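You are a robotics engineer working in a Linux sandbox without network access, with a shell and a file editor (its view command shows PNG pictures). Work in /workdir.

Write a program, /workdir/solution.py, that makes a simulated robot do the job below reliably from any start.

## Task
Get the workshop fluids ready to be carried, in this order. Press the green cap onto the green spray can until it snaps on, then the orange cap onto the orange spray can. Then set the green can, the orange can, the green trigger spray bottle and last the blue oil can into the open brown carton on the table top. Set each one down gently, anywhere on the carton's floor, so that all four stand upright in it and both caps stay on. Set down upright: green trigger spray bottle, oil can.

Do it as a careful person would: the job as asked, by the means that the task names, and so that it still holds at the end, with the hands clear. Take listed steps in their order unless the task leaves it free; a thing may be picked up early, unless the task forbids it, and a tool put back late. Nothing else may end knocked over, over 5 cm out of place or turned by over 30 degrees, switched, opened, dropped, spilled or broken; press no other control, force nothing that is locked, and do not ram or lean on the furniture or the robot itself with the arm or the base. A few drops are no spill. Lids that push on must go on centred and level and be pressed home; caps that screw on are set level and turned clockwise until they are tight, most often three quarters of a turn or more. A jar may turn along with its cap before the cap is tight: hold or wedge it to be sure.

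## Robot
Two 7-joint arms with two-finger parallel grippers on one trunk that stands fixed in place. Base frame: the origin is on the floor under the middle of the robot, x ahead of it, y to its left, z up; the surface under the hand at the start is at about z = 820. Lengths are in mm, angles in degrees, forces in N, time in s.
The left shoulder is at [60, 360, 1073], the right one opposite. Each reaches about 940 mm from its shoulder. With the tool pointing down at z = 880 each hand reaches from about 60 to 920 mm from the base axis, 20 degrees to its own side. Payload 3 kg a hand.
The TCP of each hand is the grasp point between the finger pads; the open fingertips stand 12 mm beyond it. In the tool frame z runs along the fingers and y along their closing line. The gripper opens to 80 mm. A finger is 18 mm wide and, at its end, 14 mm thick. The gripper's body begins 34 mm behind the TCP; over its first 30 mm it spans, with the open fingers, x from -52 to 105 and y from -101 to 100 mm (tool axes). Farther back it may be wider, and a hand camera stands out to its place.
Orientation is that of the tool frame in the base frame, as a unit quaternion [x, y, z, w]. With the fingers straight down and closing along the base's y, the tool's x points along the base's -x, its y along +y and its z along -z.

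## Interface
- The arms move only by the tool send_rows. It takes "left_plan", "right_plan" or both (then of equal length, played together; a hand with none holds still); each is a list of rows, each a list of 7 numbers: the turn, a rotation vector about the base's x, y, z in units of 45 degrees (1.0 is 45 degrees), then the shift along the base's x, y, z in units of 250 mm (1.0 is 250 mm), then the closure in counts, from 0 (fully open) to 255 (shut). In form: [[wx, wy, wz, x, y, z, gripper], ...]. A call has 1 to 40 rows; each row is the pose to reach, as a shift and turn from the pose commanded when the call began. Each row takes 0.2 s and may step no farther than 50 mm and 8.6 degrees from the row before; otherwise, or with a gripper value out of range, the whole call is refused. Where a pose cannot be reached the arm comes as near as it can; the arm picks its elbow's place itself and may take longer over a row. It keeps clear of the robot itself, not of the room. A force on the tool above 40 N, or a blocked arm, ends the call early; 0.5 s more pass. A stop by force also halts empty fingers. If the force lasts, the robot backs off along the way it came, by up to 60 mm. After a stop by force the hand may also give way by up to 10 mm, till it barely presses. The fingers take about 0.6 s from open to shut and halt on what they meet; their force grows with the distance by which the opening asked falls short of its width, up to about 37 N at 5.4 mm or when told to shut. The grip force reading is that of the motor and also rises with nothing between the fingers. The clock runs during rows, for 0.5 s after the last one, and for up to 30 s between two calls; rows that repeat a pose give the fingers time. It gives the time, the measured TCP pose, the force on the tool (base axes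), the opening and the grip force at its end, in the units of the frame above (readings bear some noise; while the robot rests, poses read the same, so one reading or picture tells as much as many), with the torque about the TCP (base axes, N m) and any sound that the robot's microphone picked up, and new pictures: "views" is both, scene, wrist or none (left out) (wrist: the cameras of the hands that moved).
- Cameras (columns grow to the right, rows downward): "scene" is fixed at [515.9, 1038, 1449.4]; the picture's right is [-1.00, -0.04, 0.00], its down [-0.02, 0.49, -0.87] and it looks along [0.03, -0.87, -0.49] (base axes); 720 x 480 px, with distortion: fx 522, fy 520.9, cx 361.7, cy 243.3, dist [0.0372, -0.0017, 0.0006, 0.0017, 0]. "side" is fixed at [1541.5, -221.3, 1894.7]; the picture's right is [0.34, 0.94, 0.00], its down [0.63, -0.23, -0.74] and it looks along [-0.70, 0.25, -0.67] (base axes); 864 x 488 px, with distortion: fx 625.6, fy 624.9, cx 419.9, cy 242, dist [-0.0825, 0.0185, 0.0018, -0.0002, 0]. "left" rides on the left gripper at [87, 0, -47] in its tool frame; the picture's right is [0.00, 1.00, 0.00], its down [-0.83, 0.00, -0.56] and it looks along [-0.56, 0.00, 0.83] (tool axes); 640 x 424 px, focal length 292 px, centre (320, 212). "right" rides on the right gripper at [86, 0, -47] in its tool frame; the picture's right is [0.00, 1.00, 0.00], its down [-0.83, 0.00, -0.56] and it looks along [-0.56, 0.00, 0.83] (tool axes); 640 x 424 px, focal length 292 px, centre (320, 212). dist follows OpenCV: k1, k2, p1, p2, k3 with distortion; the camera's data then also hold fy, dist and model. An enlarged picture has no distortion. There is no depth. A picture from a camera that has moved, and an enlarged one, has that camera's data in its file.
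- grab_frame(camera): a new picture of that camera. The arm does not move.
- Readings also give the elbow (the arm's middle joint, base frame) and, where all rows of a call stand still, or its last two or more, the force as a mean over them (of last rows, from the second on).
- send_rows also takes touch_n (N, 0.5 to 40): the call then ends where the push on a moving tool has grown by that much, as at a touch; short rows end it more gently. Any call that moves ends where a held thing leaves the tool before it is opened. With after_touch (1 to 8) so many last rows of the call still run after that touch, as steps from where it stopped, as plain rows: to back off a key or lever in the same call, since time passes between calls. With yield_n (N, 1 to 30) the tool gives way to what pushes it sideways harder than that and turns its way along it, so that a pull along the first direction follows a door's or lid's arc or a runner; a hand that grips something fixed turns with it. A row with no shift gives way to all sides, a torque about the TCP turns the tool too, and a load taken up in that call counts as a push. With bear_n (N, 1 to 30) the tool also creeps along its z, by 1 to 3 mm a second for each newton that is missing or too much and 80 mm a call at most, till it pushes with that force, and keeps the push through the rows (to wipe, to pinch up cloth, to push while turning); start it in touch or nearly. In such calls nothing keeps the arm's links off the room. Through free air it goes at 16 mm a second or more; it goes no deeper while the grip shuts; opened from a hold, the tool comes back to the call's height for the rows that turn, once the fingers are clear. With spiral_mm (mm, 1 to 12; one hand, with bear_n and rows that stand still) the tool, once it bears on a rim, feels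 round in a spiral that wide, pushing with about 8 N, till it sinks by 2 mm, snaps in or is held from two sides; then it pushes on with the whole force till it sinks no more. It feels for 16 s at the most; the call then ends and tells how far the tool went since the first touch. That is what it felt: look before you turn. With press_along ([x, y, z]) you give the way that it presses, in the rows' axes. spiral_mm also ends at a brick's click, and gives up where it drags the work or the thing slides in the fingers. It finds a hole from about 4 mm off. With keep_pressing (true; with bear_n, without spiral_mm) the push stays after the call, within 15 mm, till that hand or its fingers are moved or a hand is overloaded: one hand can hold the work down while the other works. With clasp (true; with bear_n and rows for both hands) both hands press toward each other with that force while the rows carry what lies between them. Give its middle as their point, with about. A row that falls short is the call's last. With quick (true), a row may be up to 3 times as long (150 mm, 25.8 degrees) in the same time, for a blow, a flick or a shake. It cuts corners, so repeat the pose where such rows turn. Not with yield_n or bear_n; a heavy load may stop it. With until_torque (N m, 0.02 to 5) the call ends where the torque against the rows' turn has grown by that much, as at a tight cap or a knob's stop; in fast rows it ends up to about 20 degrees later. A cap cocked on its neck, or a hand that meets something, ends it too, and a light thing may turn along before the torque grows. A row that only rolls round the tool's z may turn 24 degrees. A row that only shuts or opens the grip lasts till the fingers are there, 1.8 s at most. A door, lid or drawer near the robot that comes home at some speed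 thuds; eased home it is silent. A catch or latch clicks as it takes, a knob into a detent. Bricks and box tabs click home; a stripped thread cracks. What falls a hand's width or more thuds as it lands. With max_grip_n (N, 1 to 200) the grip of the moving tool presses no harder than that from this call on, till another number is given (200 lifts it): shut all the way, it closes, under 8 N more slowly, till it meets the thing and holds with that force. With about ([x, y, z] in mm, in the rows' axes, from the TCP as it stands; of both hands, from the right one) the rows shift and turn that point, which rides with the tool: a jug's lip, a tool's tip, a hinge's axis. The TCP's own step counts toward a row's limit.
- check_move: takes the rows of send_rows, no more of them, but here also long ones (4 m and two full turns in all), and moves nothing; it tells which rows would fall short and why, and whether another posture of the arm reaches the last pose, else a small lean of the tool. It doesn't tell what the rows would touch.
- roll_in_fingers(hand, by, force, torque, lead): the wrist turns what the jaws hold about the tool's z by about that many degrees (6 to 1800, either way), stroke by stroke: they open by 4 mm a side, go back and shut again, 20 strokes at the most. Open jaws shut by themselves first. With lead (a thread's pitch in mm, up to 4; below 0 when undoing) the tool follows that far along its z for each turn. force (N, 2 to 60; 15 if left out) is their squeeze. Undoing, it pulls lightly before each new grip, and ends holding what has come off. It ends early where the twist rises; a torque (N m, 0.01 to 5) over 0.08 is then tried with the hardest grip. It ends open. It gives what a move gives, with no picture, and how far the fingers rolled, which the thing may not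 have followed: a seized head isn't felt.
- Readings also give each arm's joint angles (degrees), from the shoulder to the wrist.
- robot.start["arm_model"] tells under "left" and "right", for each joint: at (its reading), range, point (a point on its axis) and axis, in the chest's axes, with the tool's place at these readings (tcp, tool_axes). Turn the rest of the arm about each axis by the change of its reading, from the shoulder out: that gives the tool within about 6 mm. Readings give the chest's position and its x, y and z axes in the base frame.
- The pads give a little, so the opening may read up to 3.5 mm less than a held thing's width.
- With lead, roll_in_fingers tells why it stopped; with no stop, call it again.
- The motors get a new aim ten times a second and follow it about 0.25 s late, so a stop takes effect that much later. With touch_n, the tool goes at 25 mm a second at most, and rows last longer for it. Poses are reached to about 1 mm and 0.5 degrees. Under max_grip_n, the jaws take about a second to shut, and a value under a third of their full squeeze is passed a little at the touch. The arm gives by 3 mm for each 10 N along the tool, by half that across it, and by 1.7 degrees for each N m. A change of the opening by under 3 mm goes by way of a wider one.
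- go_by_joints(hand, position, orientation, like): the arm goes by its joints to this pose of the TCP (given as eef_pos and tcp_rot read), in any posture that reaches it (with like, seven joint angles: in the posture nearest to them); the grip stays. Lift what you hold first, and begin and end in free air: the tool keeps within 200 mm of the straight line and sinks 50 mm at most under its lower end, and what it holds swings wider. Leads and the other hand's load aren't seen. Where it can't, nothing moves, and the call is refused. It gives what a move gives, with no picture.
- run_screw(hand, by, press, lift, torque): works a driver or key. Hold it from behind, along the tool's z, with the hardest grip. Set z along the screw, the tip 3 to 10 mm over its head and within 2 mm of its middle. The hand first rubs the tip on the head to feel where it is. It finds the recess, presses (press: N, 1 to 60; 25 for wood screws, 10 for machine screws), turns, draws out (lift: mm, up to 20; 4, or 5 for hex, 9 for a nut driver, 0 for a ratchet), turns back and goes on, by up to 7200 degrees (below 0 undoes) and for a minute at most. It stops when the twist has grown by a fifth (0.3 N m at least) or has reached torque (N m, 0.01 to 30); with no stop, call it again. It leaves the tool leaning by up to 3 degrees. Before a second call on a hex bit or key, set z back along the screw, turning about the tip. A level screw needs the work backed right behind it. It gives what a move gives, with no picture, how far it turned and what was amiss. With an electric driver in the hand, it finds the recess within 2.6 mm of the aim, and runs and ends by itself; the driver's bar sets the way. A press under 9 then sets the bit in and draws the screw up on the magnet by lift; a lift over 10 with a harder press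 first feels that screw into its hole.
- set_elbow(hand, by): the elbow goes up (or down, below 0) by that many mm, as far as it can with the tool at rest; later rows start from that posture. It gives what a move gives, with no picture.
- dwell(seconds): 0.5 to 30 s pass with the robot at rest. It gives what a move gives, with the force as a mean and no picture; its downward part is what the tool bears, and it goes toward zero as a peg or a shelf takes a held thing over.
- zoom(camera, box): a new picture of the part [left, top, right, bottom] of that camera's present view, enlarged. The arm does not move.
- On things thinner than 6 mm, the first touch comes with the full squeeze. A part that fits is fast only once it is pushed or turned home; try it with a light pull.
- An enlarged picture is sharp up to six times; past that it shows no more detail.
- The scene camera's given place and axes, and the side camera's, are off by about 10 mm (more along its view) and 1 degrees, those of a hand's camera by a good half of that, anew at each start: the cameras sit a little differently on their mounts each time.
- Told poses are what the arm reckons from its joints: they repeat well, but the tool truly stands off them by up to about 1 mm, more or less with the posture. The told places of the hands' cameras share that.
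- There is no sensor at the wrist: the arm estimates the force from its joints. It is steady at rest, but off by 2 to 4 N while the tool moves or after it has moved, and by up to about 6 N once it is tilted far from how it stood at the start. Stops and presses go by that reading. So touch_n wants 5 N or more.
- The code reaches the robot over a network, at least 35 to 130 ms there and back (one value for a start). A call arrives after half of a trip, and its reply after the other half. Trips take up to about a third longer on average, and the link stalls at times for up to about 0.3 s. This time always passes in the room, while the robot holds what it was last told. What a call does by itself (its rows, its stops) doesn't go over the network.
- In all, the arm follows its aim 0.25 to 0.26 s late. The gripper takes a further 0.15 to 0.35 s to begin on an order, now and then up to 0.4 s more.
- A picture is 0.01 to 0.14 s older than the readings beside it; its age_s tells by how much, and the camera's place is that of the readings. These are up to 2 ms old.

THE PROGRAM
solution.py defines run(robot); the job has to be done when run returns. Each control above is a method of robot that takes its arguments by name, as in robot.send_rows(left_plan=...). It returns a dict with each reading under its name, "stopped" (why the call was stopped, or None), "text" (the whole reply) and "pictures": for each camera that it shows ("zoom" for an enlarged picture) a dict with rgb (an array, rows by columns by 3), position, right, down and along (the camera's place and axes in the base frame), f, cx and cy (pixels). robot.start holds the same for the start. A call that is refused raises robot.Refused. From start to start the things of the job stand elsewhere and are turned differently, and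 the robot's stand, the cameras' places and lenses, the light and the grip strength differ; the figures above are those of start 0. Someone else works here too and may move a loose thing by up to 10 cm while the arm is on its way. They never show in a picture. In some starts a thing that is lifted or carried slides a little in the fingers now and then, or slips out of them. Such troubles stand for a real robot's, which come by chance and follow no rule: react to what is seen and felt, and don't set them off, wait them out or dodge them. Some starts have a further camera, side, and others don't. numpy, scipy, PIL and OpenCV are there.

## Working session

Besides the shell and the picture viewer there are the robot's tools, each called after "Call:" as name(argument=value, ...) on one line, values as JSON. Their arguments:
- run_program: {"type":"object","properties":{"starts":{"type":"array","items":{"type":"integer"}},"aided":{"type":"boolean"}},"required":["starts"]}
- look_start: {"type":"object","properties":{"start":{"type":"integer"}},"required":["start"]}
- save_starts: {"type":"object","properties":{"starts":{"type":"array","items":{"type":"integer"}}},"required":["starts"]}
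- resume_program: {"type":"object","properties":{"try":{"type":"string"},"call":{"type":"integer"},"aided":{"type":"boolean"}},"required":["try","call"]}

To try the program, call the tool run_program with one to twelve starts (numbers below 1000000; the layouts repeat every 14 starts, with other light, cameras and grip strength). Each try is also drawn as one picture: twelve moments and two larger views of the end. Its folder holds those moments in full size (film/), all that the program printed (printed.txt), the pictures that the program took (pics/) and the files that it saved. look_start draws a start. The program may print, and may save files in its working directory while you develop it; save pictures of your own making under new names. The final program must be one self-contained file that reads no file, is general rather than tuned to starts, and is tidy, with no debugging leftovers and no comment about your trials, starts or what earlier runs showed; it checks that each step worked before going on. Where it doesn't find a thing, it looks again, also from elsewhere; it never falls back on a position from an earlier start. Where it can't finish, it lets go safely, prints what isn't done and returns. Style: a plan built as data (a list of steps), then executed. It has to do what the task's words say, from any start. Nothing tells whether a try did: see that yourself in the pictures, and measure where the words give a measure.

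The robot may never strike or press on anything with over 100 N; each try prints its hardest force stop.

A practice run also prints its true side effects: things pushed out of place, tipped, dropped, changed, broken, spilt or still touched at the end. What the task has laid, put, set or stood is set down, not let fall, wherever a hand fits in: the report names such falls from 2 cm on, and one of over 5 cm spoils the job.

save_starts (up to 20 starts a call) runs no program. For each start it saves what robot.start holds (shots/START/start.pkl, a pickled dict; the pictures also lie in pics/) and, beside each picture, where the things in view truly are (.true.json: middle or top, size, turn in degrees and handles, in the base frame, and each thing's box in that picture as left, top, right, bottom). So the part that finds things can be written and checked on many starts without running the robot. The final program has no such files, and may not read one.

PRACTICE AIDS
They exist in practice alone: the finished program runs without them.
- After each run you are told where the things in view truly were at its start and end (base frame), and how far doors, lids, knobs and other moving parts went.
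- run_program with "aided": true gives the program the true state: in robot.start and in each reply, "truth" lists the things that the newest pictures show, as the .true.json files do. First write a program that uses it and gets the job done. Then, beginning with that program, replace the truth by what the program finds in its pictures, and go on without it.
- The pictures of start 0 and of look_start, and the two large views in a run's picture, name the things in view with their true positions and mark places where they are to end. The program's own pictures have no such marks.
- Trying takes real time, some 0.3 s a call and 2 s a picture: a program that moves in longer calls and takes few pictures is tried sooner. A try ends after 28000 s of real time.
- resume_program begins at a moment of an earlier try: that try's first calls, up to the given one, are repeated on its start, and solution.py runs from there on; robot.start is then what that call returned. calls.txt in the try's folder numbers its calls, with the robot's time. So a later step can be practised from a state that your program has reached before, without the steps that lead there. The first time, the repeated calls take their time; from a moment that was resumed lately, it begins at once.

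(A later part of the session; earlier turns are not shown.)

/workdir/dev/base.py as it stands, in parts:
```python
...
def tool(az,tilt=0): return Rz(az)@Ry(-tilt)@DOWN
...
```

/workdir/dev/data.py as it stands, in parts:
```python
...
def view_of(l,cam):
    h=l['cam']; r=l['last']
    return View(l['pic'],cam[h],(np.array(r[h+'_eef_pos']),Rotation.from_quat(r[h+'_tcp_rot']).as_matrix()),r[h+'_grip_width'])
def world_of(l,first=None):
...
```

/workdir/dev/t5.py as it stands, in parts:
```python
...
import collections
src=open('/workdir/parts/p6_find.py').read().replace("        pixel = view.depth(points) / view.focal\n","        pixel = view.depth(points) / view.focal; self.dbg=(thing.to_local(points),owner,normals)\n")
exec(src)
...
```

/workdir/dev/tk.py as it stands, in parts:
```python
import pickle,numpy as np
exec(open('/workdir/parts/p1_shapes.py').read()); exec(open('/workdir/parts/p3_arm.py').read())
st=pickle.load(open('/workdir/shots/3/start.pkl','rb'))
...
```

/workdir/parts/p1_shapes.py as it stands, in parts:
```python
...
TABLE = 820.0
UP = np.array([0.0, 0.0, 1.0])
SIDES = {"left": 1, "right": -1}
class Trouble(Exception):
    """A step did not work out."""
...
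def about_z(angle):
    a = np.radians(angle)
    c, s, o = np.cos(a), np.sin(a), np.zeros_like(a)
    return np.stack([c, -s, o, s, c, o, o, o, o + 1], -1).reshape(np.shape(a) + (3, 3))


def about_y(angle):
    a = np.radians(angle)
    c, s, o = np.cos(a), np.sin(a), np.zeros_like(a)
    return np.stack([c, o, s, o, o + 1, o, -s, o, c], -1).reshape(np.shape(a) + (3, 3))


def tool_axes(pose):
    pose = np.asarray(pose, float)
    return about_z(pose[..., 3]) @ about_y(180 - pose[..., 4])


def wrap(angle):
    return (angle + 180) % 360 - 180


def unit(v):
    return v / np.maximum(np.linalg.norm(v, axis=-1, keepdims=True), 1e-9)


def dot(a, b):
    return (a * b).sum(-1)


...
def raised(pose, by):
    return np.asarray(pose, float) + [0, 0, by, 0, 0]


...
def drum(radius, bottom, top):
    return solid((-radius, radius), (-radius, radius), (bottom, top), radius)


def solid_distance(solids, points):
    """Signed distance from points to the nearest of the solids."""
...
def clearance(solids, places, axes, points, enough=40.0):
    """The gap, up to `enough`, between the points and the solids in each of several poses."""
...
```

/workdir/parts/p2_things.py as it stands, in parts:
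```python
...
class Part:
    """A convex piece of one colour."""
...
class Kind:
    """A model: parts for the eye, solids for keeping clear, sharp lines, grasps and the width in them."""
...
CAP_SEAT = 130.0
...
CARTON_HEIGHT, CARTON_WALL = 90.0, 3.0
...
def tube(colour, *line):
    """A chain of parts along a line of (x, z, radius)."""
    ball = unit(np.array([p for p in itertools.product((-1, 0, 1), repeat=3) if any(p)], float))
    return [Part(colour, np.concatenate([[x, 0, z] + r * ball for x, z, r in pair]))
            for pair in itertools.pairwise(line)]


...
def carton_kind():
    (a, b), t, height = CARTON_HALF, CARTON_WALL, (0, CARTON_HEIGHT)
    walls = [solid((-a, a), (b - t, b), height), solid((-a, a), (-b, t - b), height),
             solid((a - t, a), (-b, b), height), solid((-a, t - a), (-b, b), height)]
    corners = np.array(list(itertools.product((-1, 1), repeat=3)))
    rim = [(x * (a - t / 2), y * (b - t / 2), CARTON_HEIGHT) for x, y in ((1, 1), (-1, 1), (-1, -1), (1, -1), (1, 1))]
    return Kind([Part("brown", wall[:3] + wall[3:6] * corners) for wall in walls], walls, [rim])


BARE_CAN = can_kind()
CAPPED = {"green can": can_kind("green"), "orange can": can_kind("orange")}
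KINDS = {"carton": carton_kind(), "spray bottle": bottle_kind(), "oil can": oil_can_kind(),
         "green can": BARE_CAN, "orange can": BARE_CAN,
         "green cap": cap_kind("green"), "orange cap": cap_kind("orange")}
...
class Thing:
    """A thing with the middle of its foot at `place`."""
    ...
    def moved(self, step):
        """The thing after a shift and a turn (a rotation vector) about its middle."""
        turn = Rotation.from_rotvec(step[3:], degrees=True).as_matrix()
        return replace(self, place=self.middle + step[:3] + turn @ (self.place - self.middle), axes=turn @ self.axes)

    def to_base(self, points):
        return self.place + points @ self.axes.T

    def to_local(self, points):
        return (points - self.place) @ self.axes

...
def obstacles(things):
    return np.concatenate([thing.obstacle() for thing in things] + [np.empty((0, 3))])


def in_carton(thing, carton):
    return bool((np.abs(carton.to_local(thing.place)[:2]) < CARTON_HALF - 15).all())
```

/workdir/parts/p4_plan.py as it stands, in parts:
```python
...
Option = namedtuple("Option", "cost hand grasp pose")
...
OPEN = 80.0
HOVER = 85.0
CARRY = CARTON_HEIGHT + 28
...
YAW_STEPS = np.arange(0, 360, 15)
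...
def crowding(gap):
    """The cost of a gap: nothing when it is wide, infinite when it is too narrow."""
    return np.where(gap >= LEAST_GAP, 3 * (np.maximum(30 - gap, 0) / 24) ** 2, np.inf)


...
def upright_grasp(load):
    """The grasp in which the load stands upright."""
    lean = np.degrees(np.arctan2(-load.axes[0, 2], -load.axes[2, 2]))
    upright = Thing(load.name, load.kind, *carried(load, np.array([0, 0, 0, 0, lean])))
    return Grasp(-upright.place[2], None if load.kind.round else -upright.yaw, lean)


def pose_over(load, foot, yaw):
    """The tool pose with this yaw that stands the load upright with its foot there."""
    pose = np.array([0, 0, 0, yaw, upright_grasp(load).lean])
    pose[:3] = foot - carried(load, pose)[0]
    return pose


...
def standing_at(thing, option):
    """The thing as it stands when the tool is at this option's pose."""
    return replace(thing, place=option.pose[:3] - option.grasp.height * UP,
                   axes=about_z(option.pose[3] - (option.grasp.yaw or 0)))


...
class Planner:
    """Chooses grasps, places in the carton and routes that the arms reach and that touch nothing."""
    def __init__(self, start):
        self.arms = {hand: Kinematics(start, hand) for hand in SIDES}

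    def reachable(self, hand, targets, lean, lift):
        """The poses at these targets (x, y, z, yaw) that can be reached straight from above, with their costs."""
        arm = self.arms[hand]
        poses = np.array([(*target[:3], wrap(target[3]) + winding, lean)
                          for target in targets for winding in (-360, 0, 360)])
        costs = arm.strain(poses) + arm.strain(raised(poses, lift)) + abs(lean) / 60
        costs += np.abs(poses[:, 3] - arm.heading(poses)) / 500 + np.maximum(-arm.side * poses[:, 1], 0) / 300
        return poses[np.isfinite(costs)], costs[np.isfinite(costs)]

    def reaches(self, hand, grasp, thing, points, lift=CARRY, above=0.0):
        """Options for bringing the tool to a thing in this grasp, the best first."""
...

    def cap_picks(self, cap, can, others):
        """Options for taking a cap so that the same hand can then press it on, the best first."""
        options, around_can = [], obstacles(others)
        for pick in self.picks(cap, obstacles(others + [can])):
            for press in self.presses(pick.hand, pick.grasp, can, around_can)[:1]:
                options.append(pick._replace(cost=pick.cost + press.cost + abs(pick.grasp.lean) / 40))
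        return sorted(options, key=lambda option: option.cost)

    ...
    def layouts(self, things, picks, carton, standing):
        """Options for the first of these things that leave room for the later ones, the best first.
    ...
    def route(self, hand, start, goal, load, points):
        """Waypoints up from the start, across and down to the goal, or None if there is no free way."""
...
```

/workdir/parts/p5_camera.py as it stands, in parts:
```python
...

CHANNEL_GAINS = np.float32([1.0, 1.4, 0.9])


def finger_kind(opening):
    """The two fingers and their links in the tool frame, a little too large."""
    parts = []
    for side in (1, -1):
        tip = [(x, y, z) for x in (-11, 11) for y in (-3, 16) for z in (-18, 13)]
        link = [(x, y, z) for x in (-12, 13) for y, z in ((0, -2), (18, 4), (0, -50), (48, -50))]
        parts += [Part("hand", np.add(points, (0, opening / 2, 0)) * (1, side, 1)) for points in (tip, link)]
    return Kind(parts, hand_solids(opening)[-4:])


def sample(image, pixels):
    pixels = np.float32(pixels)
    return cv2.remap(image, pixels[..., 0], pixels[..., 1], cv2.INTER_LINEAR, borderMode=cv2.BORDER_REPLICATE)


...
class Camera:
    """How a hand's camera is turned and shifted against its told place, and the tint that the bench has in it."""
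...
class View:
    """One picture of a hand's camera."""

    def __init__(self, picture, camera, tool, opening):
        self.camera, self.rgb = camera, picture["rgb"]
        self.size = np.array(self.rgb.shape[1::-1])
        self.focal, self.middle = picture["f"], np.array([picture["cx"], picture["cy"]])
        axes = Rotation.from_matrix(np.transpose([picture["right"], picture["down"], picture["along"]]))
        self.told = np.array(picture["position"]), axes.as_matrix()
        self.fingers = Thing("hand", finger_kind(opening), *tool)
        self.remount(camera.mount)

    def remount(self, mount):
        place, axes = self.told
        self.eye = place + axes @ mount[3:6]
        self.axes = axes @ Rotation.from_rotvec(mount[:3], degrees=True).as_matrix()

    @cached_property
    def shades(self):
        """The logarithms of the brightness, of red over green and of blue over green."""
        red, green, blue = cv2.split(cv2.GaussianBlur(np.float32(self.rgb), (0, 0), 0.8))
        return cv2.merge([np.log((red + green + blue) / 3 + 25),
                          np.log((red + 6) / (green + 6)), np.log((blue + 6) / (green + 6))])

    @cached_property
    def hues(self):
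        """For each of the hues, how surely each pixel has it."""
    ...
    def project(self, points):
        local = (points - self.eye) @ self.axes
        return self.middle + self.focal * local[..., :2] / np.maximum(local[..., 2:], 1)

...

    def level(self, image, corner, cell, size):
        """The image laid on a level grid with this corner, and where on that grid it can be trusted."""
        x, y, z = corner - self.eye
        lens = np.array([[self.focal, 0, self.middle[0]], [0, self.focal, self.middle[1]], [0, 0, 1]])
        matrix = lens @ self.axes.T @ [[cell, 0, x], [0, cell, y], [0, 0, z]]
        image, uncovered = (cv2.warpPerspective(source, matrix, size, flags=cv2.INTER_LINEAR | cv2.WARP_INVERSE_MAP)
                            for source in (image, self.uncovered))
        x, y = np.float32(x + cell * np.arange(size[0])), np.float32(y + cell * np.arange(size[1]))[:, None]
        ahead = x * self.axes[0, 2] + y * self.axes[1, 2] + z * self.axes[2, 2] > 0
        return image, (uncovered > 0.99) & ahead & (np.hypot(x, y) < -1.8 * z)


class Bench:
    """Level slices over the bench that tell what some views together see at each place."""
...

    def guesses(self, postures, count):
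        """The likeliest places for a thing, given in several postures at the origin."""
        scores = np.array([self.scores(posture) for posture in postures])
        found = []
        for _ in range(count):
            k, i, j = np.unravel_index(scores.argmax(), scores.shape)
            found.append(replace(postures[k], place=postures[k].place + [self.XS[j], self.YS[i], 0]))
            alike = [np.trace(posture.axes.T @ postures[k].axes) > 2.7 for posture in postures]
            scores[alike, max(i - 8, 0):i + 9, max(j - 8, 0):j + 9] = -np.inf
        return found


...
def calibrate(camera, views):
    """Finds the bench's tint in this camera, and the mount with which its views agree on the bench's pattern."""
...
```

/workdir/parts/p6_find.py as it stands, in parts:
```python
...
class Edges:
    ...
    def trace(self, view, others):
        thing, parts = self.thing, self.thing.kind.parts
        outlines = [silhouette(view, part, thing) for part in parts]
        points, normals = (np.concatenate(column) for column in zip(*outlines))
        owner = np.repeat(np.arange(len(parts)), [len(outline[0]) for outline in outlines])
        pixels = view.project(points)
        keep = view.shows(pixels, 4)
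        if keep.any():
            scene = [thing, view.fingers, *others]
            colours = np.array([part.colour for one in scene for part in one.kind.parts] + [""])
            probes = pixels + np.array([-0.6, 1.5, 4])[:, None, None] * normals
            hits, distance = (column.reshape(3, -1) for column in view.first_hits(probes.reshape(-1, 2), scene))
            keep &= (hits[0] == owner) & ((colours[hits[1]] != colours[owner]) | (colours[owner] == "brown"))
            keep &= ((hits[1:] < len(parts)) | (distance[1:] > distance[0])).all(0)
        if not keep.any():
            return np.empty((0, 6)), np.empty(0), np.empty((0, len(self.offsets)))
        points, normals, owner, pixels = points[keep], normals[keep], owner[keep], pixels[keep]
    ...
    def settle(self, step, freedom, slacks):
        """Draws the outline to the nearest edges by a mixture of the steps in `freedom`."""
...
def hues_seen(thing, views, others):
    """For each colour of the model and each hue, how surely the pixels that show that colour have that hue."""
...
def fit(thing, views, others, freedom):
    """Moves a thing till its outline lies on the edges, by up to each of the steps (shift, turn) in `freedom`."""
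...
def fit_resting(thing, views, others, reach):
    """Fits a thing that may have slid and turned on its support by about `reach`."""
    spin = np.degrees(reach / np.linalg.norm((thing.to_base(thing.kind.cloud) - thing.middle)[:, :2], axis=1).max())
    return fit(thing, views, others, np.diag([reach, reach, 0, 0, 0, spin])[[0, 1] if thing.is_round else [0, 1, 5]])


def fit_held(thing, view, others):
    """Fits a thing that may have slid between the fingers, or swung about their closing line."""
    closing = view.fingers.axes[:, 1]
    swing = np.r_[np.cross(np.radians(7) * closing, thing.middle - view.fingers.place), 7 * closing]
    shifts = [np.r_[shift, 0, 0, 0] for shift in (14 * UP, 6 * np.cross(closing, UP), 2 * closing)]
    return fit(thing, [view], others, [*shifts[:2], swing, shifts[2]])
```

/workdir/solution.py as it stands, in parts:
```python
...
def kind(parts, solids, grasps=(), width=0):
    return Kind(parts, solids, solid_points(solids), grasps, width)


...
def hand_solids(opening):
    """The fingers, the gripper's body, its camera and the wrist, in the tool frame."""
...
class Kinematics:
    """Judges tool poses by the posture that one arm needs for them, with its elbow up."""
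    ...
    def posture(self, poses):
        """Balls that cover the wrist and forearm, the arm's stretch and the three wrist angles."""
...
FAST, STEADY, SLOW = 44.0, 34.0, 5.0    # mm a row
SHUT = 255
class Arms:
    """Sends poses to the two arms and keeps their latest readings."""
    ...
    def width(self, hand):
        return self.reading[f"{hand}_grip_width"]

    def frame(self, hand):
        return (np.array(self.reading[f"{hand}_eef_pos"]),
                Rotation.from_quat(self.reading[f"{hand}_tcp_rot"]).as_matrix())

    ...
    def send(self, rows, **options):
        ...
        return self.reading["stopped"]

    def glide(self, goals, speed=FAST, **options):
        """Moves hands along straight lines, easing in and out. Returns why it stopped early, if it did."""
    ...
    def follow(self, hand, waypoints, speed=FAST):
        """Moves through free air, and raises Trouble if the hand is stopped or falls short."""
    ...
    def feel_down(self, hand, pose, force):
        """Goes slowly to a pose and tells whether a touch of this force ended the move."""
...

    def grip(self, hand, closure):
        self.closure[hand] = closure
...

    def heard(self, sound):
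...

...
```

```bash
cd /workdir; python3 - <<'EOF'
p='parts/p5_camera.py'; s=open(p).read()
a=s.index("def finger_kind"); b=s.index("def sample(")
s=s[:a]+'''def finger_model(opening, tool):
    """The two fingers and their links, a little too large."""
    parts = []
    for side in (1, -1):
        tip = [(x, y, z) for x in (-11, 11) for y in (-3, 16) for z in (-18, 13)]
        link = [(x, y, z) for x in (-12, 13) for y, z in ((0, -2), (18, 4), (0, -50), (48, -50))]
        parts += [Part("robot", np.add(points, (0, opening / 2, 0)) * (1, side, 1)) for points in (tip, link)]
    return Thing("fingers", Kind(parts, hand_solids(opening)[-2:]), *tool)


def arm_model(arm, pose, elbow):
    """A whole arm, as it stands in the way of the other hand's camera."""
    hand = [pose[:3] + (box[:3] + box[3:6] * CORNERS) @ tool_axes(pose).T for box in hand_solids(OPEN)]
    links = [(np.reshape(balls, (-1, 1, 3)) + 80 * BALL).reshape(-1, 3)
             for balls in ([*arm.posture(pose)[0], elbow], [elbow, arm.shoulder])]
    return Thing("arm", Kind([Part("robot", points) for points in hand + links], [drum(1, 0, 1)]), 0 * UP, np.eye(3))


'''+s[b:]
s=s.replace('''    """One picture of a hand's camera."""

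    def __init__(self, picture, camera, tool, opening):
        self.camera, self.rgb = camera, picture["rgb"]''','''    """One picture of a hand's camera. The blockers are the robot's own parts and what it holds."""

    def __init__(self, picture, camera, blockers):
        self.camera, self.blockers, self.rgb = camera, blockers, picture["rgb"]''')
s=s.replace('''        self.fingers = Thing("hand", finger_kind(opening), *tool)
''','')
a=s.index("    @cached_property\n    def uncovered"); b=s.index("    def level(")
s=s[:a]+'''    def scene(self, thing, others):
        """The thing, followed by all that may hide it."""
        return [thing] + [other for other in (*self.blockers, *others) if other.name != thing.name]

    @cached_property
    def uncovered(self):
        """An image that is 0 where a blocker is seen, and 1 elsewhere."""
        image = np.ones(self.rgb.shape[:2], np.float32)
        for points in (blocker.to_base(part.points) for blocker in self.blockers for part in blocker.kind.parts):
            pixels = np.int32(self.project(points[self.depth(points) > 15]))
            if len(pixels) > 2:
                cv2.fillConvexPoly(image, cv2.convexHull(pixels), 0)
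        return image

'''+s[b:]
s=s.replace('''    def guesses(self, postures, count):
        """The likeliest places for a thing, given in several postures at the origin."""
        scores = np.array([self.scores(posture) for posture in postures])
''','''    def guesses(self, postures, count, near=None):
        """The likeliest places for a thing that is given in several postures at the origin."""
        scores = np.array([self.scores(posture) for posture in postures])
        if near is not None:
            scores[:, np.hypot(self.XS - near[0], self.YS[:, None] - near[1]) > NUDGE] = -np.inf
''')
s=s.replace("CHANNEL_GAINS = np.float32([1.0, 1.4, 0.9])\n","CHANNEL_GAINS = np.float32([1.0, 1.4, 0.9])\nNUDGE = 125.0    # how far someone else may move a thing\n")
open(p,'w').write(s)

p='parts/p1_shapes.py'; s=open(p).read()
s=s.replace('''def dot(a, b):''','''CORNERS = np.array(list(itertools.product((-1, 1), repeat=3)))
BALL = unit(np.array([point for point in itertools.product((-1, 0, 1), repeat=3) if any(point)]))


def dot(a, b):''')
open(p,'w').write(s)
p='parts/p2_things.py'; s=open(p).read()
s=s.replace("    ball = unit(np.array([p for p in itertools.product((-1, 0, 1), repeat=3) if any(p)], float))\n","").replace("r * ball","r * BALL")
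s=s.replace("    corners = np.array(list(itertools.product((-1, 1), repeat=3)))\n","").replace("wall[3:6] * corners","wall[3:6] * CORNERS")
open(p,'w').write(s)

p='parts/p6_find.py'; s=open(p).read()
s=s.replace("scene = [thing, view.fingers, *others]","scene = view.scene(thing, others)").replace("[thing, view.fingers, *others]","view.scene(thing, others)")
a=s.index("def fit_held")
s=s[:a]+'''def fit_held(thing, view, others, tool):
    """Fits a thing that may have slid between the fingers, or swung about their closing line."""
    closing = tool[1][:, 1]
    down, ahead, across = (np.r_[shift, 0, 0, 0] for shift in (14 * UP, 6 * np.cross(closing, UP), 2 * closing))
    swing = np.r_[np.cross(np.radians(9) * closing, thing.middle - tool[0]), 9 * closing]
    slid, swung = (fit(thing, [view], others, freedom)
                   for freedom in ([down, ahead, across], [down, ahead, swing, across]))
    return swung if swung.merit > slid.merit + 0.08 else slid


def postures(name, kind, upright):
    """The ways in which a thing may rest on the bench at the origin: upright, or else toppled."""
    turns = np.arange(0, 180, 2.5) if name == "carton" else np.arange(0, 360, 12)
    if upright:
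        tilts = [np.eye(3)]
    elif kind.round:
        tilts = [about_y(90), about_y(180)]
    else:
        tilts = [about_y(90) @ about_z(roll) for roll in (90, -90)]
    corners, found = np.concatenate([part.points for part in kind.parts]), []
    for tilt in tilts:
        lowest = (corners @ tilt[2]).min()
        for turn in [0] if kind.round and abs(tilt[2, 2]) > 0.99 else turns:
            thing = Thing(name, kind, (TABLE - lowest) * UP, about_z(turn) @ tilt)
            found.append(replace(thing, place=thing.place - thing.middle * [1, 1, 0]))
    return found


def overlap(thing, others):
    """How deep the thing's model reaches into the others."""
    points = thing.to_base(thing.kind.cloud)
    return max([-solid_distance(other.kind.solids, other.to_local(points)).min() for other in others], default=0)
'''
open(p,'w').write(s)

p='parts/p4_plan.py'; s=open(p).read()
s=s.replace('''        self.arms = {hand: Kinematics(start, hand) for hand in SIDES}
''','''        self.arms = {hand: Kinematics(start, hand) for hand in SIDES}
        self.bumps = []
''')
s=s.replace('''        return poses[np.isfinite(costs)], costs[np.isfinite(costs)]
''','''        for bump in self.bumps:
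            costs += 10 * (np.abs(poses - bump) < [25, 25, 25, 25, 10]).all(1)
        return poses[np.isfinite(costs)], costs[np.isfinite(costs)]
''',1)
open(p,'w').write(s)

p='dev/data.py'; s=open(p).read()
s=s.replace("return View(l['pic'],cam[h],(np.array(r[h+'_eef_pos']),Rotation.from_quat(r[h+'_tcp_rot']).as_matrix()),r[h+'_grip_width'])","v=View(l['pic'],cam[h],[finger_model(r[h+'_grip_width'],(np.array(r[h+'_eef_pos']),Rotation.from_quat(r[h+'_tcp_rot']).as_matrix()))]); v.fingers=v.blockers[0]; return v")
open(p,'w').write(s)
EOF
cat > parts/p8_job.py <<'EOF'
# ---------------------------------------------------------------- keeping track of the things

FOUND = 0.36       # the least merit of a thing in several views from afar
CONFIRMED = 0.42   # the same in a view from close by
CAPS = {"green can": "green cap", "orange can": "orange cap"}


class Scene:
    """What is known of the things: those that rest somewhere, and the one in a hand."""

    def __init__(self, robot, arms):
        self.robot, self.arms = robot, arms
        self.cameras = {hand: Camera() for hand in SIDES}
        self.things = {}
        self.holder, self.load = None, None
        self.snapped, self.packed = set(), set()
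        self.doubted = set()

    def others(self, *names):
        return [thing for name, thing in self.things.items() if name not in names]

    def held(self):
        place, axes = self.arms.frame(self.holder)
        return replace(self.load, place=place + axes @ self.load.place, axes=axes @ self.load.axes)

    def hold(self, hand, thing):
        place, axes = self.arms.frame(hand)
        self.holder, self.load = hand, replace(thing, place=(thing.place - place) @ axes, axes=axes.T @ thing.axes)
        self.things.pop(thing.name, None)

    def look(self, hand):
        arms, other = self.arms, other_hand(hand)
        blockers = [finger_model(arms.width(hand), arms.frame(hand)),
                    arm_model(arms.planner.arms[other], arms.pose(other), arms.reading[f"{other}_elbow"])]
        if self.load:
            blockers.append(self.held())
        return View(self.robot.grab_frame(camera=hand)["pictures"][hand], self.cameras[hand], blockers)

    def find(self, name, kind, bench, found, upright, hints=()):
        """The best fit of a model at the likeliest places that the things found so far leave free, or None."""
        others = list({**self.things, **found}.values())
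        fits = []
        for k, guess in enumerate([*hints, *bench.guesses(postures(name, kind, upright), 4)]):
            hinted = k < len(hints)
            if not hinted and "carton" in found and in_carton(guess, found["carton"]):
                guess = replace(guess, place=guess.place + CARTON_WALL * UP)
            result = fit_resting(guess, bench.views, others, 10)
            if result.merit < FOUND or result.size < 100 or overlap(result.thing, found.values()) > 12:
                continue
            if kind is BARE_CAN and not hinted:
                label = hues_seen(result.thing, bench.views, others).get("label")
                lead = label["green"].mean() - label["orange"].mean() if label else 0
                if (lead if name == "green can" else -lead) < 0.012:
                    continue
            fits.append(result)
        return max(fits, key=lambda result: result.merit, default=None)

    def locate(self, views, toppled):
        """Finds all things anew in these views, and returns the names of those that are not found."""
        bench, found = Bench(views), {}
        held = self.load.name if self.load else None

        def find(name, kind):
            known = self.things.get(name)
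            hints = [replace(known, kind=kind)] if known else []
            result = self.find(name, kind, bench, found, True, hints)
            if toppled and not result and name != "carton":
                result = self.find(name, kind, bench, found, False)
            if result:
                found[name] = result.thing
            return bool(result)

        missing = [name for name in ("carton", "spray bottle", "oil can") if name != held and not find(name, KINDS[name])]
        for can, cap in CAPS.items():
            if can == held or can in self.snapped and find(can, CAPPED[can]):
                continue
            lost = [name for name in (cap, can) if name != held and not find(name, KINDS[name])]
            if not lost:
                self.snapped.discard(can)
            missing += lost if can not in self.snapped else [can]
            if can in self.snapped:
                found.pop(can, None), found.pop(cap, None)
        self.things.update(found)
        return missing

    def confirm(self, name, views):
        """Corrects the place of a thing, and raises Trouble if it or one of its neighbours has been moved."""
        thing, others = self.things[name], self.others(name)
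        result = fit_resting(thing, views, others, 10)
        rivals = [fit_resting(replace(guess, place=np.r_[guess.place[:2], thing.place[2]]), views, others, 10)
                  for guess in Bench(views).guesses(postures(name, thing.kind, True), 2, thing.place)]
        if result.merit < CONFIRMED or any(
                rival.merit > result.merit + 0.06 and rival.size > result.size / 2 and overlap(rival.thing, others) < 12
                and np.linalg.norm(rival.thing.place - result.thing.place) > 8 for rival in rivals):
            raise Trouble(f"the {name} is not where it was")
        self.things[name] = result.thing
        for other in others:
            result = fit_resting(other, views, self.others(other.name), 6)
            if result.merit < 0.27 and result.size > 80 and other.name not in self.doubted:
                self.doubted.add(other.name)
                raise Trouble(f"the {other.name} is not where it was")

    def confirm_load(self, view):
        """Corrects how the load sits in the fingers, and raises Trouble if it has swung or is not seen."""
        before = self.held()
        result = fit_held(before, view, self.others(), self.arms.frame(self.holder))
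        if result.merit < 0.35:
            raise Trouble(f"the {before.name} does not sit in the fingers as it did")
        self.hold(self.holder, result.thing)
        if dot(before.axes[:, 2], result.thing.axes[:, 2]) < np.cos(np.radians(6)):
            raise Trouble(f"the {before.name} has swung in the fingers")


# ---------------------------------------------------------------- the job

# Poses of the left hand; the right hand takes their mirror images.
PARK = (400, 470, 1250, -50, 18)
SURVEY = [[(590, 200, 1230, -15, -24), (620, 230, 1280, 60, -20)],
          [(450, 330, 1300, 0, -15), (600, 420, 1280, -80, -15), (680, 300, 1220, -165, -5)],
          [(760, 230, 1200, -30, -10), (560, 560, 1220, 10, -10), (380, 420, 1250, 30, -35)]]
ROUNDS = 14

Step = namedtuple("Step", "words action is_done name")


def other_hand(hand):
    return "right" if hand == "left" else "left"


def mirrored(pose, hand):
    return np.array(pose, float) * [1, SIDES[hand], 1, SIDES[hand], 1]


def best_of(options, problem):
    if not options:
        raise Trouble(problem)
    return options[0]


class Job:
    """Carries out a plan. After any trouble it draws back, surveys the bench and goes on with what is left."""

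    def __init__(self, robot):
        self.planner = Planner(robot.start)
        self.arms = Arms(robot, self.planner)
        self.scene = Scene(robot, self.arms)
        self.calibrated = False
        self.homes = []
        self.left = []

    def execute(self, plan):
        self.left = list(plan)
        for _ in range(ROUNDS):
            try:
                self.survey()
                self.left = [step for step in plan if not step.is_done(self, step.name)]
                if not self.left:
                    break
                while self.left:
                    step = self.left[0]
                    step.action(self, step.name)
                    print("done:", step.words)
                    self.left.pop(0)
                    self.scene.doubted.clear()
            except Trouble as trouble:
                print("trouble:", trouble)
        self.stand_clear()
        for step in self.left:
            print("not done:", step.words)

    def stand_clear(self):
        try:
            self.draw_back()
            if self.scene.load:
                self.set_aside()
            for hand in SIDES:
                self.park(hand)
        except Trouble as trouble:
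            print("trouble:", trouble)

    # ---- looking around

    def survey(self):
        """Looks at the bench from more and more places till all things are found."""
        scene = self.scene
        self.draw_back()
        for hand in SIDES if self.calibrated else ():
            self.park(hand)
        hands = [hand for hand in SIDES if hand != scene.holder or scene.load.name in CAPS.values()]
        views = [scene.look(hand) for hand in SIDES]
        for stage, poses in enumerate(SURVEY):
            for pose in poses:
                if stopped := self.arms.glide({hand: mirrored(pose, hand) for hand in hands}):
                    raise Trouble(f"the survey was stopped: {stopped}")
                views += [scene.look(hand) for hand in hands]
            if not self.calibrated:
                if stage == 0:
                    continue
                for camera in scene.cameras.values():
                    calibrate(camera, [view for view in views if view.camera is camera])
                self.calibrated = True
            missing = scene.locate(views, stage > 0)
            if not missing:
                self.homes += [thing.place for thing in scene.others("carton") if thing.place[2] < TABLE + 1]
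                return
        raise Trouble("cannot find the " + " and the ".join(missing))

    # ---- moving about

    def draw_back(self):
        """Forgets a load that has left the fingers, and lifts the hands out from among the things."""
        scene, arms = self.scene, self.arms
        if scene.load and arms.width(scene.holder) < scene.load.kind.width / 2:
            scene.holder, scene.load = None, None
        for hand in SIDES:
            if hand != scene.holder and arms.closure[hand]:
                arms.grip(hand, 0)
            pose = arms.pose(hand)
            if pose[2] < TABLE + 300:
                arms.glide({hand: raised(pose, min(TABLE + 300 - pose[2], HOVER))}, 20)

    def go(self, hand, goal):
        load = self.scene.load if hand == self.scene.holder else None
        way = self.planner.route(hand, self.arms.pose(hand), goal, load, obstacles(self.scene.others()))
        if way is None:
            raise Trouble(f"the {hand} hand has no free way")
        self.arms.follow(hand, way, STEADY if load else FAST)

    def park(self, hand):
        pose = mirrored(PARK, hand)
        if hand == self.scene.holder:
            poses, costs = self.planner.reachable(hand, [(*pose[:3], yaw) for yaw in YAW_STEPS],
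                                                  upright_grasp(self.scene.load).lean, 0)
            pose = poses[costs.argmin()]
        if np.abs(self.arms.pose(hand) - pose).max() > 10:
            self.go(hand, pose)

    def travel(self, hand, goal):
        self.park(other_hand(hand))
        self.go(hand, goal)

    def descend(self, hand, pose):
        """Goes down through what should be free air, and draws back from anything that it touches."""
        start = self.arms.pose(hand)
        if self.arms.feel_down(hand, pose, 8):
            self.planner.bumps.append(pose)
            self.arms.follow(hand, [start], 20)
            raise Trouble(f"the {hand} hand touched something on its way down")

    # ---- taking and letting go

    def take(self, name, pick):
        scene, arms, hand = self.scene, self.arms, pick.hand
        planned = scene.things[name]

        def pose():
            thing = scene.things[name]
            turn = wrap(Thing(name, None, 0, thing.axes @ planned.axes.T).yaw)
            return np.r_[thing.to_base(planned.to_local(pick.pose[:3])), pick.pose[3] + turn, pick.pose[4]]

        self.travel(hand, raised(pose(), HOVER))
        scene.confirm(name, [scene.look(hand)])
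        arms.follow(hand, [raised(pose(), HOVER - 15)], 20)
        self.descend(hand, pose())
        scene.confirm(name, [scene.look(hand)])
        if np.abs(pose() - arms.pose(hand)).max() > 3:
            self.descend(hand, pose())
        if abs(arms.grip(hand, SHUT) - planned.kind.width) > 6:
            self.planner.bumps.append(pose())
            raise Trouble(f"the {name} is not in the fingers as it should be")
        thing, (place, axes) = scene.things[name], arms.frame(hand)
        scene.hold(hand, replace(thing, place=thing.place + axes[:, 1] * dot(place - pose()[:3], axes[:, 1])))
        arms.follow(hand, [raised(arms.pose(hand), 30)], 12)

    def let_go(self, thing):
        """Opens the fingers, draws the hand up and checks that the thing stands as it should."""
        scene, arms, hand = self.scene, self.arms, self.scene.holder
        arms.grip(hand, 0)
        scene.holder, scene.load = None, None
        scene.things[thing.name] = thing
        arms.follow(hand, [raised(arms.pose(hand), HOVER)], 20)
        scene.confirm(thing.name, [scene.look(hand)])

    def set_down(self, foot, yaw):
        """Lowers the load from above this place till it is felt to stand."""
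        scene, arms, hand = self.scene, self.arms, self.scene.holder
        pose = pose_over(scene.load, foot, yaw)
        arms.follow(hand, [np.r_[pose[:2], arms.pose(hand)[2], pose[3:]]], 20)
        touched = arms.feel_down(hand, raised(pose, -14), 6)
        if touched and arms.pose(hand)[2] > pose[2] + 6:
            touched = arms.feel_down(hand, raised(pose, -14), 9)
        if arms.width(hand) < scene.load.kind.width / 2:
            raise Trouble(f"the {scene.load.name} has slipped out")
        if not touched or arms.pose(hand)[2] > pose[2] + 15:
            self.planner.bumps.append(pose)
            raise Trouble(f"the {scene.load.name} does not come to stand")
        thing = scene.held()
        return replace(thing, place=np.r_[thing.place[:2], foot[2]], axes=about_z(thing.yaw))

    def set_aside(self):
        """Stands the load on a free place of the bench where a thing has stood before."""
        scene, hand = self.scene, self.scene.holder
        points, options = obstacles(scene.others()), []
        for home in self.homes:
            there = replace(scene.load, place=home, axes=np.eye(3))
            options += self.planner.stands(hand, upright_grasp(scene.load), there, points)
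        spot = best_of(sorted(options, key=lambda option: option.cost), f"there is no room for the {scene.load.name}")
        self.travel(hand, raised(spot.pose, HOVER))
        self.let_go(self.set_down(np.r_[spot.pose[:2], TABLE], spot.pose[3]))

    # ---- the two kinds of step

    def is_capped(self, can):
        return can in self.scene.snapped

    def cap(self, can):
        scene, arms, cap = self.scene, self.arms, CAPS[can]
        if not scene.load:
            picks = self.planner.cap_picks(scene.things[cap], scene.things[can], scene.others(cap, can))
            self.take(cap, best_of(picks, f"no hand can bring the {cap} to its can"))
        hand = scene.holder
        presses = self.planner.presses(hand, upright_grasp(scene.load), scene.things[can], obstacles(scene.others(can)))
        if not presses:
            self.set_aside()
            raise Trouble(f"the {can} is out of reach in this grasp")
        yaw = presses[0].pose[3]

        def seat(above):
            return pose_over(scene.load, scene.things[can].place + (CAP_SEAT + above) * UP, yaw)

        self.travel(hand, seat(HOVER) + [*(about_z(yaw) @ [25, 0, 0]), 0, 0])
        for above in (42, 30):
            view = scene.look(hand)
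            scene.confirm_load(view)
            scene.confirm(can, [view])
            arms.settle(hand, seat(above))
        snap = False
        for force, depth in ((6, 15), (20, 30), (28, 40)):
            if not snap:
                arms.feel_down(hand, seat(-depth), force)
                snap = arms.heard("snap")
        if not snap:
            arms.follow(hand, [seat(42)], 12)
            self.set_aside()
            raise Trouble(f"the {cap} did not snap on")
        scene.snapped.add(can)
        self.let_go(replace(scene.things[can], kind=CAPPED[can]))

    def is_packed(self, name):
        thing = self.scene.things.get(name)
        return (name in self.scene.packed and thing is not None and thing.tilt < 5
                and in_carton(thing, self.scene.things["carton"]))

    def pack(self, name):
        scene, arms = self.scene, self.arms
        names = [step.name for step in self.left if step.action is Job.pack]
        things = [scene.things.get(one) or scene.held() for one in names]
        picks = [self.planner.picks(thing, obstacles(scene.others(*names[:k + 1]))) for k, thing in enumerate(things)]
        if scene.load:
            picks[0] = [Option(0, scene.holder, upright_grasp(scene.load), arms.pose(scene.holder))]
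        carton = scene.things["carton"]
        spot = best_of(self.planner.layouts(things, picks, carton, scene.others("carton", *names)),
                       f"no hand can bring the {name} into the carton")
        scene.packed.discard(name)
        if not scene.load:
            self.take(name, next(pick for pick in picks[0] if pick[1:3] == spot[1:3]))
        self.travel(spot.hand, raised(spot.pose, CARRY))
        views = [scene.look(spot.hand), scene.look(other_hand(spot.hand))]
        scene.confirm_load(views[0])
        scene.confirm("carton", views)
        foot = scene.things["carton"].to_base(carton.to_local(standing_at(things[0], spot).place))
        thing = self.set_down(foot, spot.pose[3])
        scene.packed.add(name)
        self.let_go(thing)


PLAN = [
    Step("press the green cap onto the green can", Job.cap, Job.is_capped, "green can"),
    Step("press the orange cap onto the orange can", Job.cap, Job.is_capped, "orange can"),
    Step("set the green can into the carton", Job.pack, Job.is_packed, "green can"),
    Step("set the orange can into the carton", Job.pack, Job.is_packed, "orange can"),
    Step("set the spray bottle into the carton", Job.pack, Job.is_packed, "spray bottle"),
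    Step("set the oil can into the carton", Job.pack, Job.is_packed, "oil can"),
]


def run(robot):
    Job(robot).execute(PLAN)
EOF
python3 - <<'EOF'
p='/workdir/parts/p4_plan.py'; s=open(p).read()
s=s.replace('''    def cap_picks(''','''    def stands(self, hand, grasp, thing, points):
        """Options for standing a thing down where it is given, turned in any way."""
        options = []
        for turn in [0] if grasp.yaw is None else YAW_STEPS[::2]:
            there = replace(thing, axes=about_z(turn))
            cost = crowding(clearance(thing.kind.solids, there.place, there.axes, points)[0])
            if np.isfinite(cost):
                options += [option._replace(cost=option.cost + cost)
                            for option in self.reaches(hand, grasp, there, points, HOVER)[:1]]
        return options

    def cap_picks(''')
open(p,'w').write(s)
EOF
cat > dev/spy.py <<'EOF'


# ---- development logger
_Job, _print = Job, print
def run(robot):
    import pickle, traceback, time
    trace, log, true = [], [], {}
    state = dict(last=robot.start)
    NAMES={'chain lube can':'green can','brake cleaner can':'orange can','empty brake carton':'carton','spray bottle':'spray bottle','oil can':'oil can','lid':'lid'}
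    def note(r):
        lids=[]
        for t in r.get('truth') or []:
            n=NAMES.get(t['name'])
            if n=='lid': lids.append(t)
            elif n: true[n]=t
        if lids: true['lids']=lids
    def say(*a):
        line=' '.join(map(str,a)); trace.append('## '+line)
        if not line.startswith('done'): _print(round(state['last']['clock']), line[:150])
    globals()['print']=say
    job=Job(robot); send=job.arms.send; look=job.scene.look
    def spy(rows,**o):
        r=send(rows,**o); l=state['last']=job.arms.reading; note(l); h=list(rows)[0]
        extra=[x for x in l['text'].split('\n') if not x.startswith(('left_','right_','clock','chest','left joints','right joints','stopped'))]
        trace.append(f"{l['clock']} {h[0]} {job.arms.pose(h).round(1).tolist()} F{l[h+'_contact_force']} w{l[h+'_grip_width']} {(r or '')[16:110]} {[e for e in extra if 'so far' not in e] or ''}")
        return r
    job.arms.send=spy
    grab=robot.grab_frame
    class R:
        def grab_frame(s,**k):
            r=grab(**k); note(r); state['pic']=r['pictures'][k['camera']]; return r
    job.scene.robot=R()
    def pack(t): return (t.name,t.kind is CAPPED.get(t.name),t.place,t.axes)
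    def spy_look(h):
        v=look(h); sc=job.scene
        log.append(dict(cam=h,pic=state['pic'],true=dict(true),things=[pack(t) for t in sc.things.values()],held=sc.load and pack(sc.held()),snapped=set(sc.snapped),
                        tag=traceback.extract_stack()[-2].name if traceback.extract_stack()[-2].name!='<listcomp>' else traceback.extract_stack()[-3].name,last={k:x for k,x in job.arms.reading.items() if k not in('pictures','arm_model')}))
        trace.append(f'look {len(log)-1} {h} {log[-1]["tag"]}'); return v
    job.scene.look=spy_look
    locate=job.scene.locate
    def spy_locate(views,*a):
        m=locate(views,*a); trace.append(f'locate {len(views)} missing {m} '+' '.join(f'{n}{t.place.round().astype(int).tolist()}y{t.yaw:.0f}t{t.tilt:.0f}' for n,t in job.scene.things.items())); return m
    job.scene.locate=spy_locate
    try: job.execute(PLAN)
    except Exception as e:
        _print('CRASH',traceback.format_exc()[-400:]); trace.append(traceback.format_exc())
    pickle.dump(dict(log=log,cams={h:(c.mount,c.bench) for h,c in job.scene.cameras.items()},start={k:x for k,x in robot.start.items() if k!='pictures'}),open('log.pkl','wb')); open('trace.txt','w').write('\n'.join(trace))
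EOF
cat > dev/build.sh <<'EOF'
#!/bin/bash
cd /workdir
python3 - "$@" <<'PY'
import glob,sys
s='\n\n'.join(open(f).read().rstrip('\n')+'\n' for f in sorted(glob.glob('parts/p*.py')))
for f in sys.argv[1:]: s+=open(f).read()
open('solution.py','w').write(s); compile(s,'s','exec'); print(s.count('\n'),'lines')
PY
EOF
chmod +x dev/build.sh; dev/build.sh dev/spy.py; python3 -m pyflakes solution.py 2>&1 | head
```

```text
1601 lines
python3.13: No module named pyflakes
```

Call:
run_program(starts=[15,18])

```text
start 15: the program ran to its end; ended at 277 s after 165 calls; force stops 0; side effects: none; picture: runs/011_start15/film.png
truly, at the start (base frame, mm): chain lube can middle [625.0, -455.0, 901.0], turned -115.0 degrees; brake cleaner can middle [444.0, 406.0, 901.0], turned 177.0 degrees; empty brake carton middle [640.0, -60.0, 865.0], turned -90.0 degrees; spray bottle middle [418.0, 60.0, 932.0], turned 158.0 degrees; oil can middle [417.0, -93.0, 913.0], turned -22.0 degrees; spray bottle trigger middle [446.0, 48.0, 1000.0], turned to -0.0 degrees (shut 0.0, open 20.0); thru axle middle [760.0, 233.0, 864.0], turned -41.0 degrees; lid middle [460.0, -310.0, 843.0], turned -90.0 degrees; red rebound knob middle [737.0, 310.0, 839.0], turned to 0.0 degrees (shut 0.0, open 180.0); lid middle [450.0, 190.0, 843.0], turned -90.0 degrees; folded tyre middle [698.0, 498.0, 857.0], turned -91.0 degrees
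truly, at the end (base frame, mm): chain lube can middle [640.0, -57.0, 904.0], turned -70.0 degrees; brake cleaner can middle [590.0, 52.0, 904.0], turned 148.0 degrees; empty brake carton middle [640.0, -60.0, 865.0], turned -90.0 degrees; spray bottle middle [693.0, 29.0, 935.0], turned 104.0 degrees; oil can middle [639.0, -147.0, 916.0], turned -30.0 degrees
truly, parts that move: spray bottle trigger turns from 0 (shut) to 20 (open) degrees: -0 at the start, -0 to -0 on the way, -0 at the end; red rebound knob turns from 0 (shut) to 180 (open) degrees: 0 at the start, 0 to 0 on the way, 0 at the end; sliding jaw slides from 0 (shut) to 125 (open) mm: 0 at the start, 0 to 0 on the way, 0 at the end

start 18: the program ran to its end; ended at 699 s after 443 calls; force stops 3, the hardest at 46 N; side effects: can/cap is still touched; picture: runs/011_start18/film.png
truly, at the start (base frame, mm): chain lube can middle [834.0, -351.0, 901.0], turned -30.0 degrees; brake cleaner can middle [639.0, 378.0, 901.0], turned -176.0 degrees; empty brake carton middle [757.0, 34.0, 865.0], turned -87.0 degrees; spray bottle middle [532.0, 152.0, 932.0], turned 177.0 degrees; oil can middle [513.0, -77.0, 913.0], turned -122.0 degrees; spray bottle trigger middle [562.0, 151.0, 1000.0], turned to -0.0 degrees (shut 0.0, open 20.0); lid middle [570.0, -250.0, 843.0], turned -90.0 degrees; lid middle [560.0, 250.0, 843.0], turned -90.0 degrees
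truly, at the end (base frame, mm): chain lube can middle [834.0, -351.0, 901.0], turned -30.0 degrees; brake cleaner can middle [639.0, 378.0, 901.0], turned -176.0 degrees; empty brake carton middle [757.0, 34.0, 865.0], turned -87.0 degrees; spray bottle middle [532.0, 152.0, 932.0], turned 177.0 degrees; oil can middle [513.0, -77.0, 913.0], turned -122.0 degrees; lid middle [640.0, 377.0, 1095.0], turned -179.0 degrees; spray bottle trigger middle [562.0, 151.0, 1000.0], turned to -0.0 degrees (shut 0.0, open 20.0); thru axle middle [910.0, 383.0, 864.0], turned -41.0 degrees; red rebound knob middle [887.0, 460.0, 839.0], turned to 0.0 degrees (shut 0.0, open 180.0); folded tyre middle [848.0, 648.0, 857.0], turned -91.0 degrees
truly, parts that move: spray bottle trigger turns from 0 (shut) to 20 (open) degrees: -0 at the start, -0 to -0 on the way, -0 at the end; sliding jaw slides from 0 (shut) to 125 (open) mm: 0 at the start, 0 to 0 on the way, 0 at the end; red rebound knob turns from 0 (shut) to 180 (open) degrees: 0 at the start, 0 to 0 on the way, 0 at the end
96 trouble: the orange can is not where it was
124 trouble: the orange can is not where it was
152 trouble: the orange can is not where it was
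181 trouble: the orange can is not where it was
208 trouble: the left hand was stopped: stopped in row 6 (left hand): the held thing left the tool; the commanded pose is now the measured one
283 trouble: the orange cap did not snap on
354 trouble: the orange cap did not snap on
426 trouble: the orange cap did not snap on
497 trouble: the orange cap did not snap on
552 trouble: there is no room for the orange cap
591 trouble: there is no room for the orange cap
630 trouble: there is no room for the orange cap
666 trouble: the left hand was stopped: stopped in row 3 (left hand): the force on the tool passed its limit at 45 N (the readings are from after the stop
697 trouble: the orange cap has swung in the fingers
699 trouble: there is no room for the orange cap
699 not done: press the orange cap onto the orange can
699 not done: set the green can into the carton
699 not done: set the orange can into the carton
699 not done: set the spray bottle into the carton
699 not done: set the oil can into the carton
```

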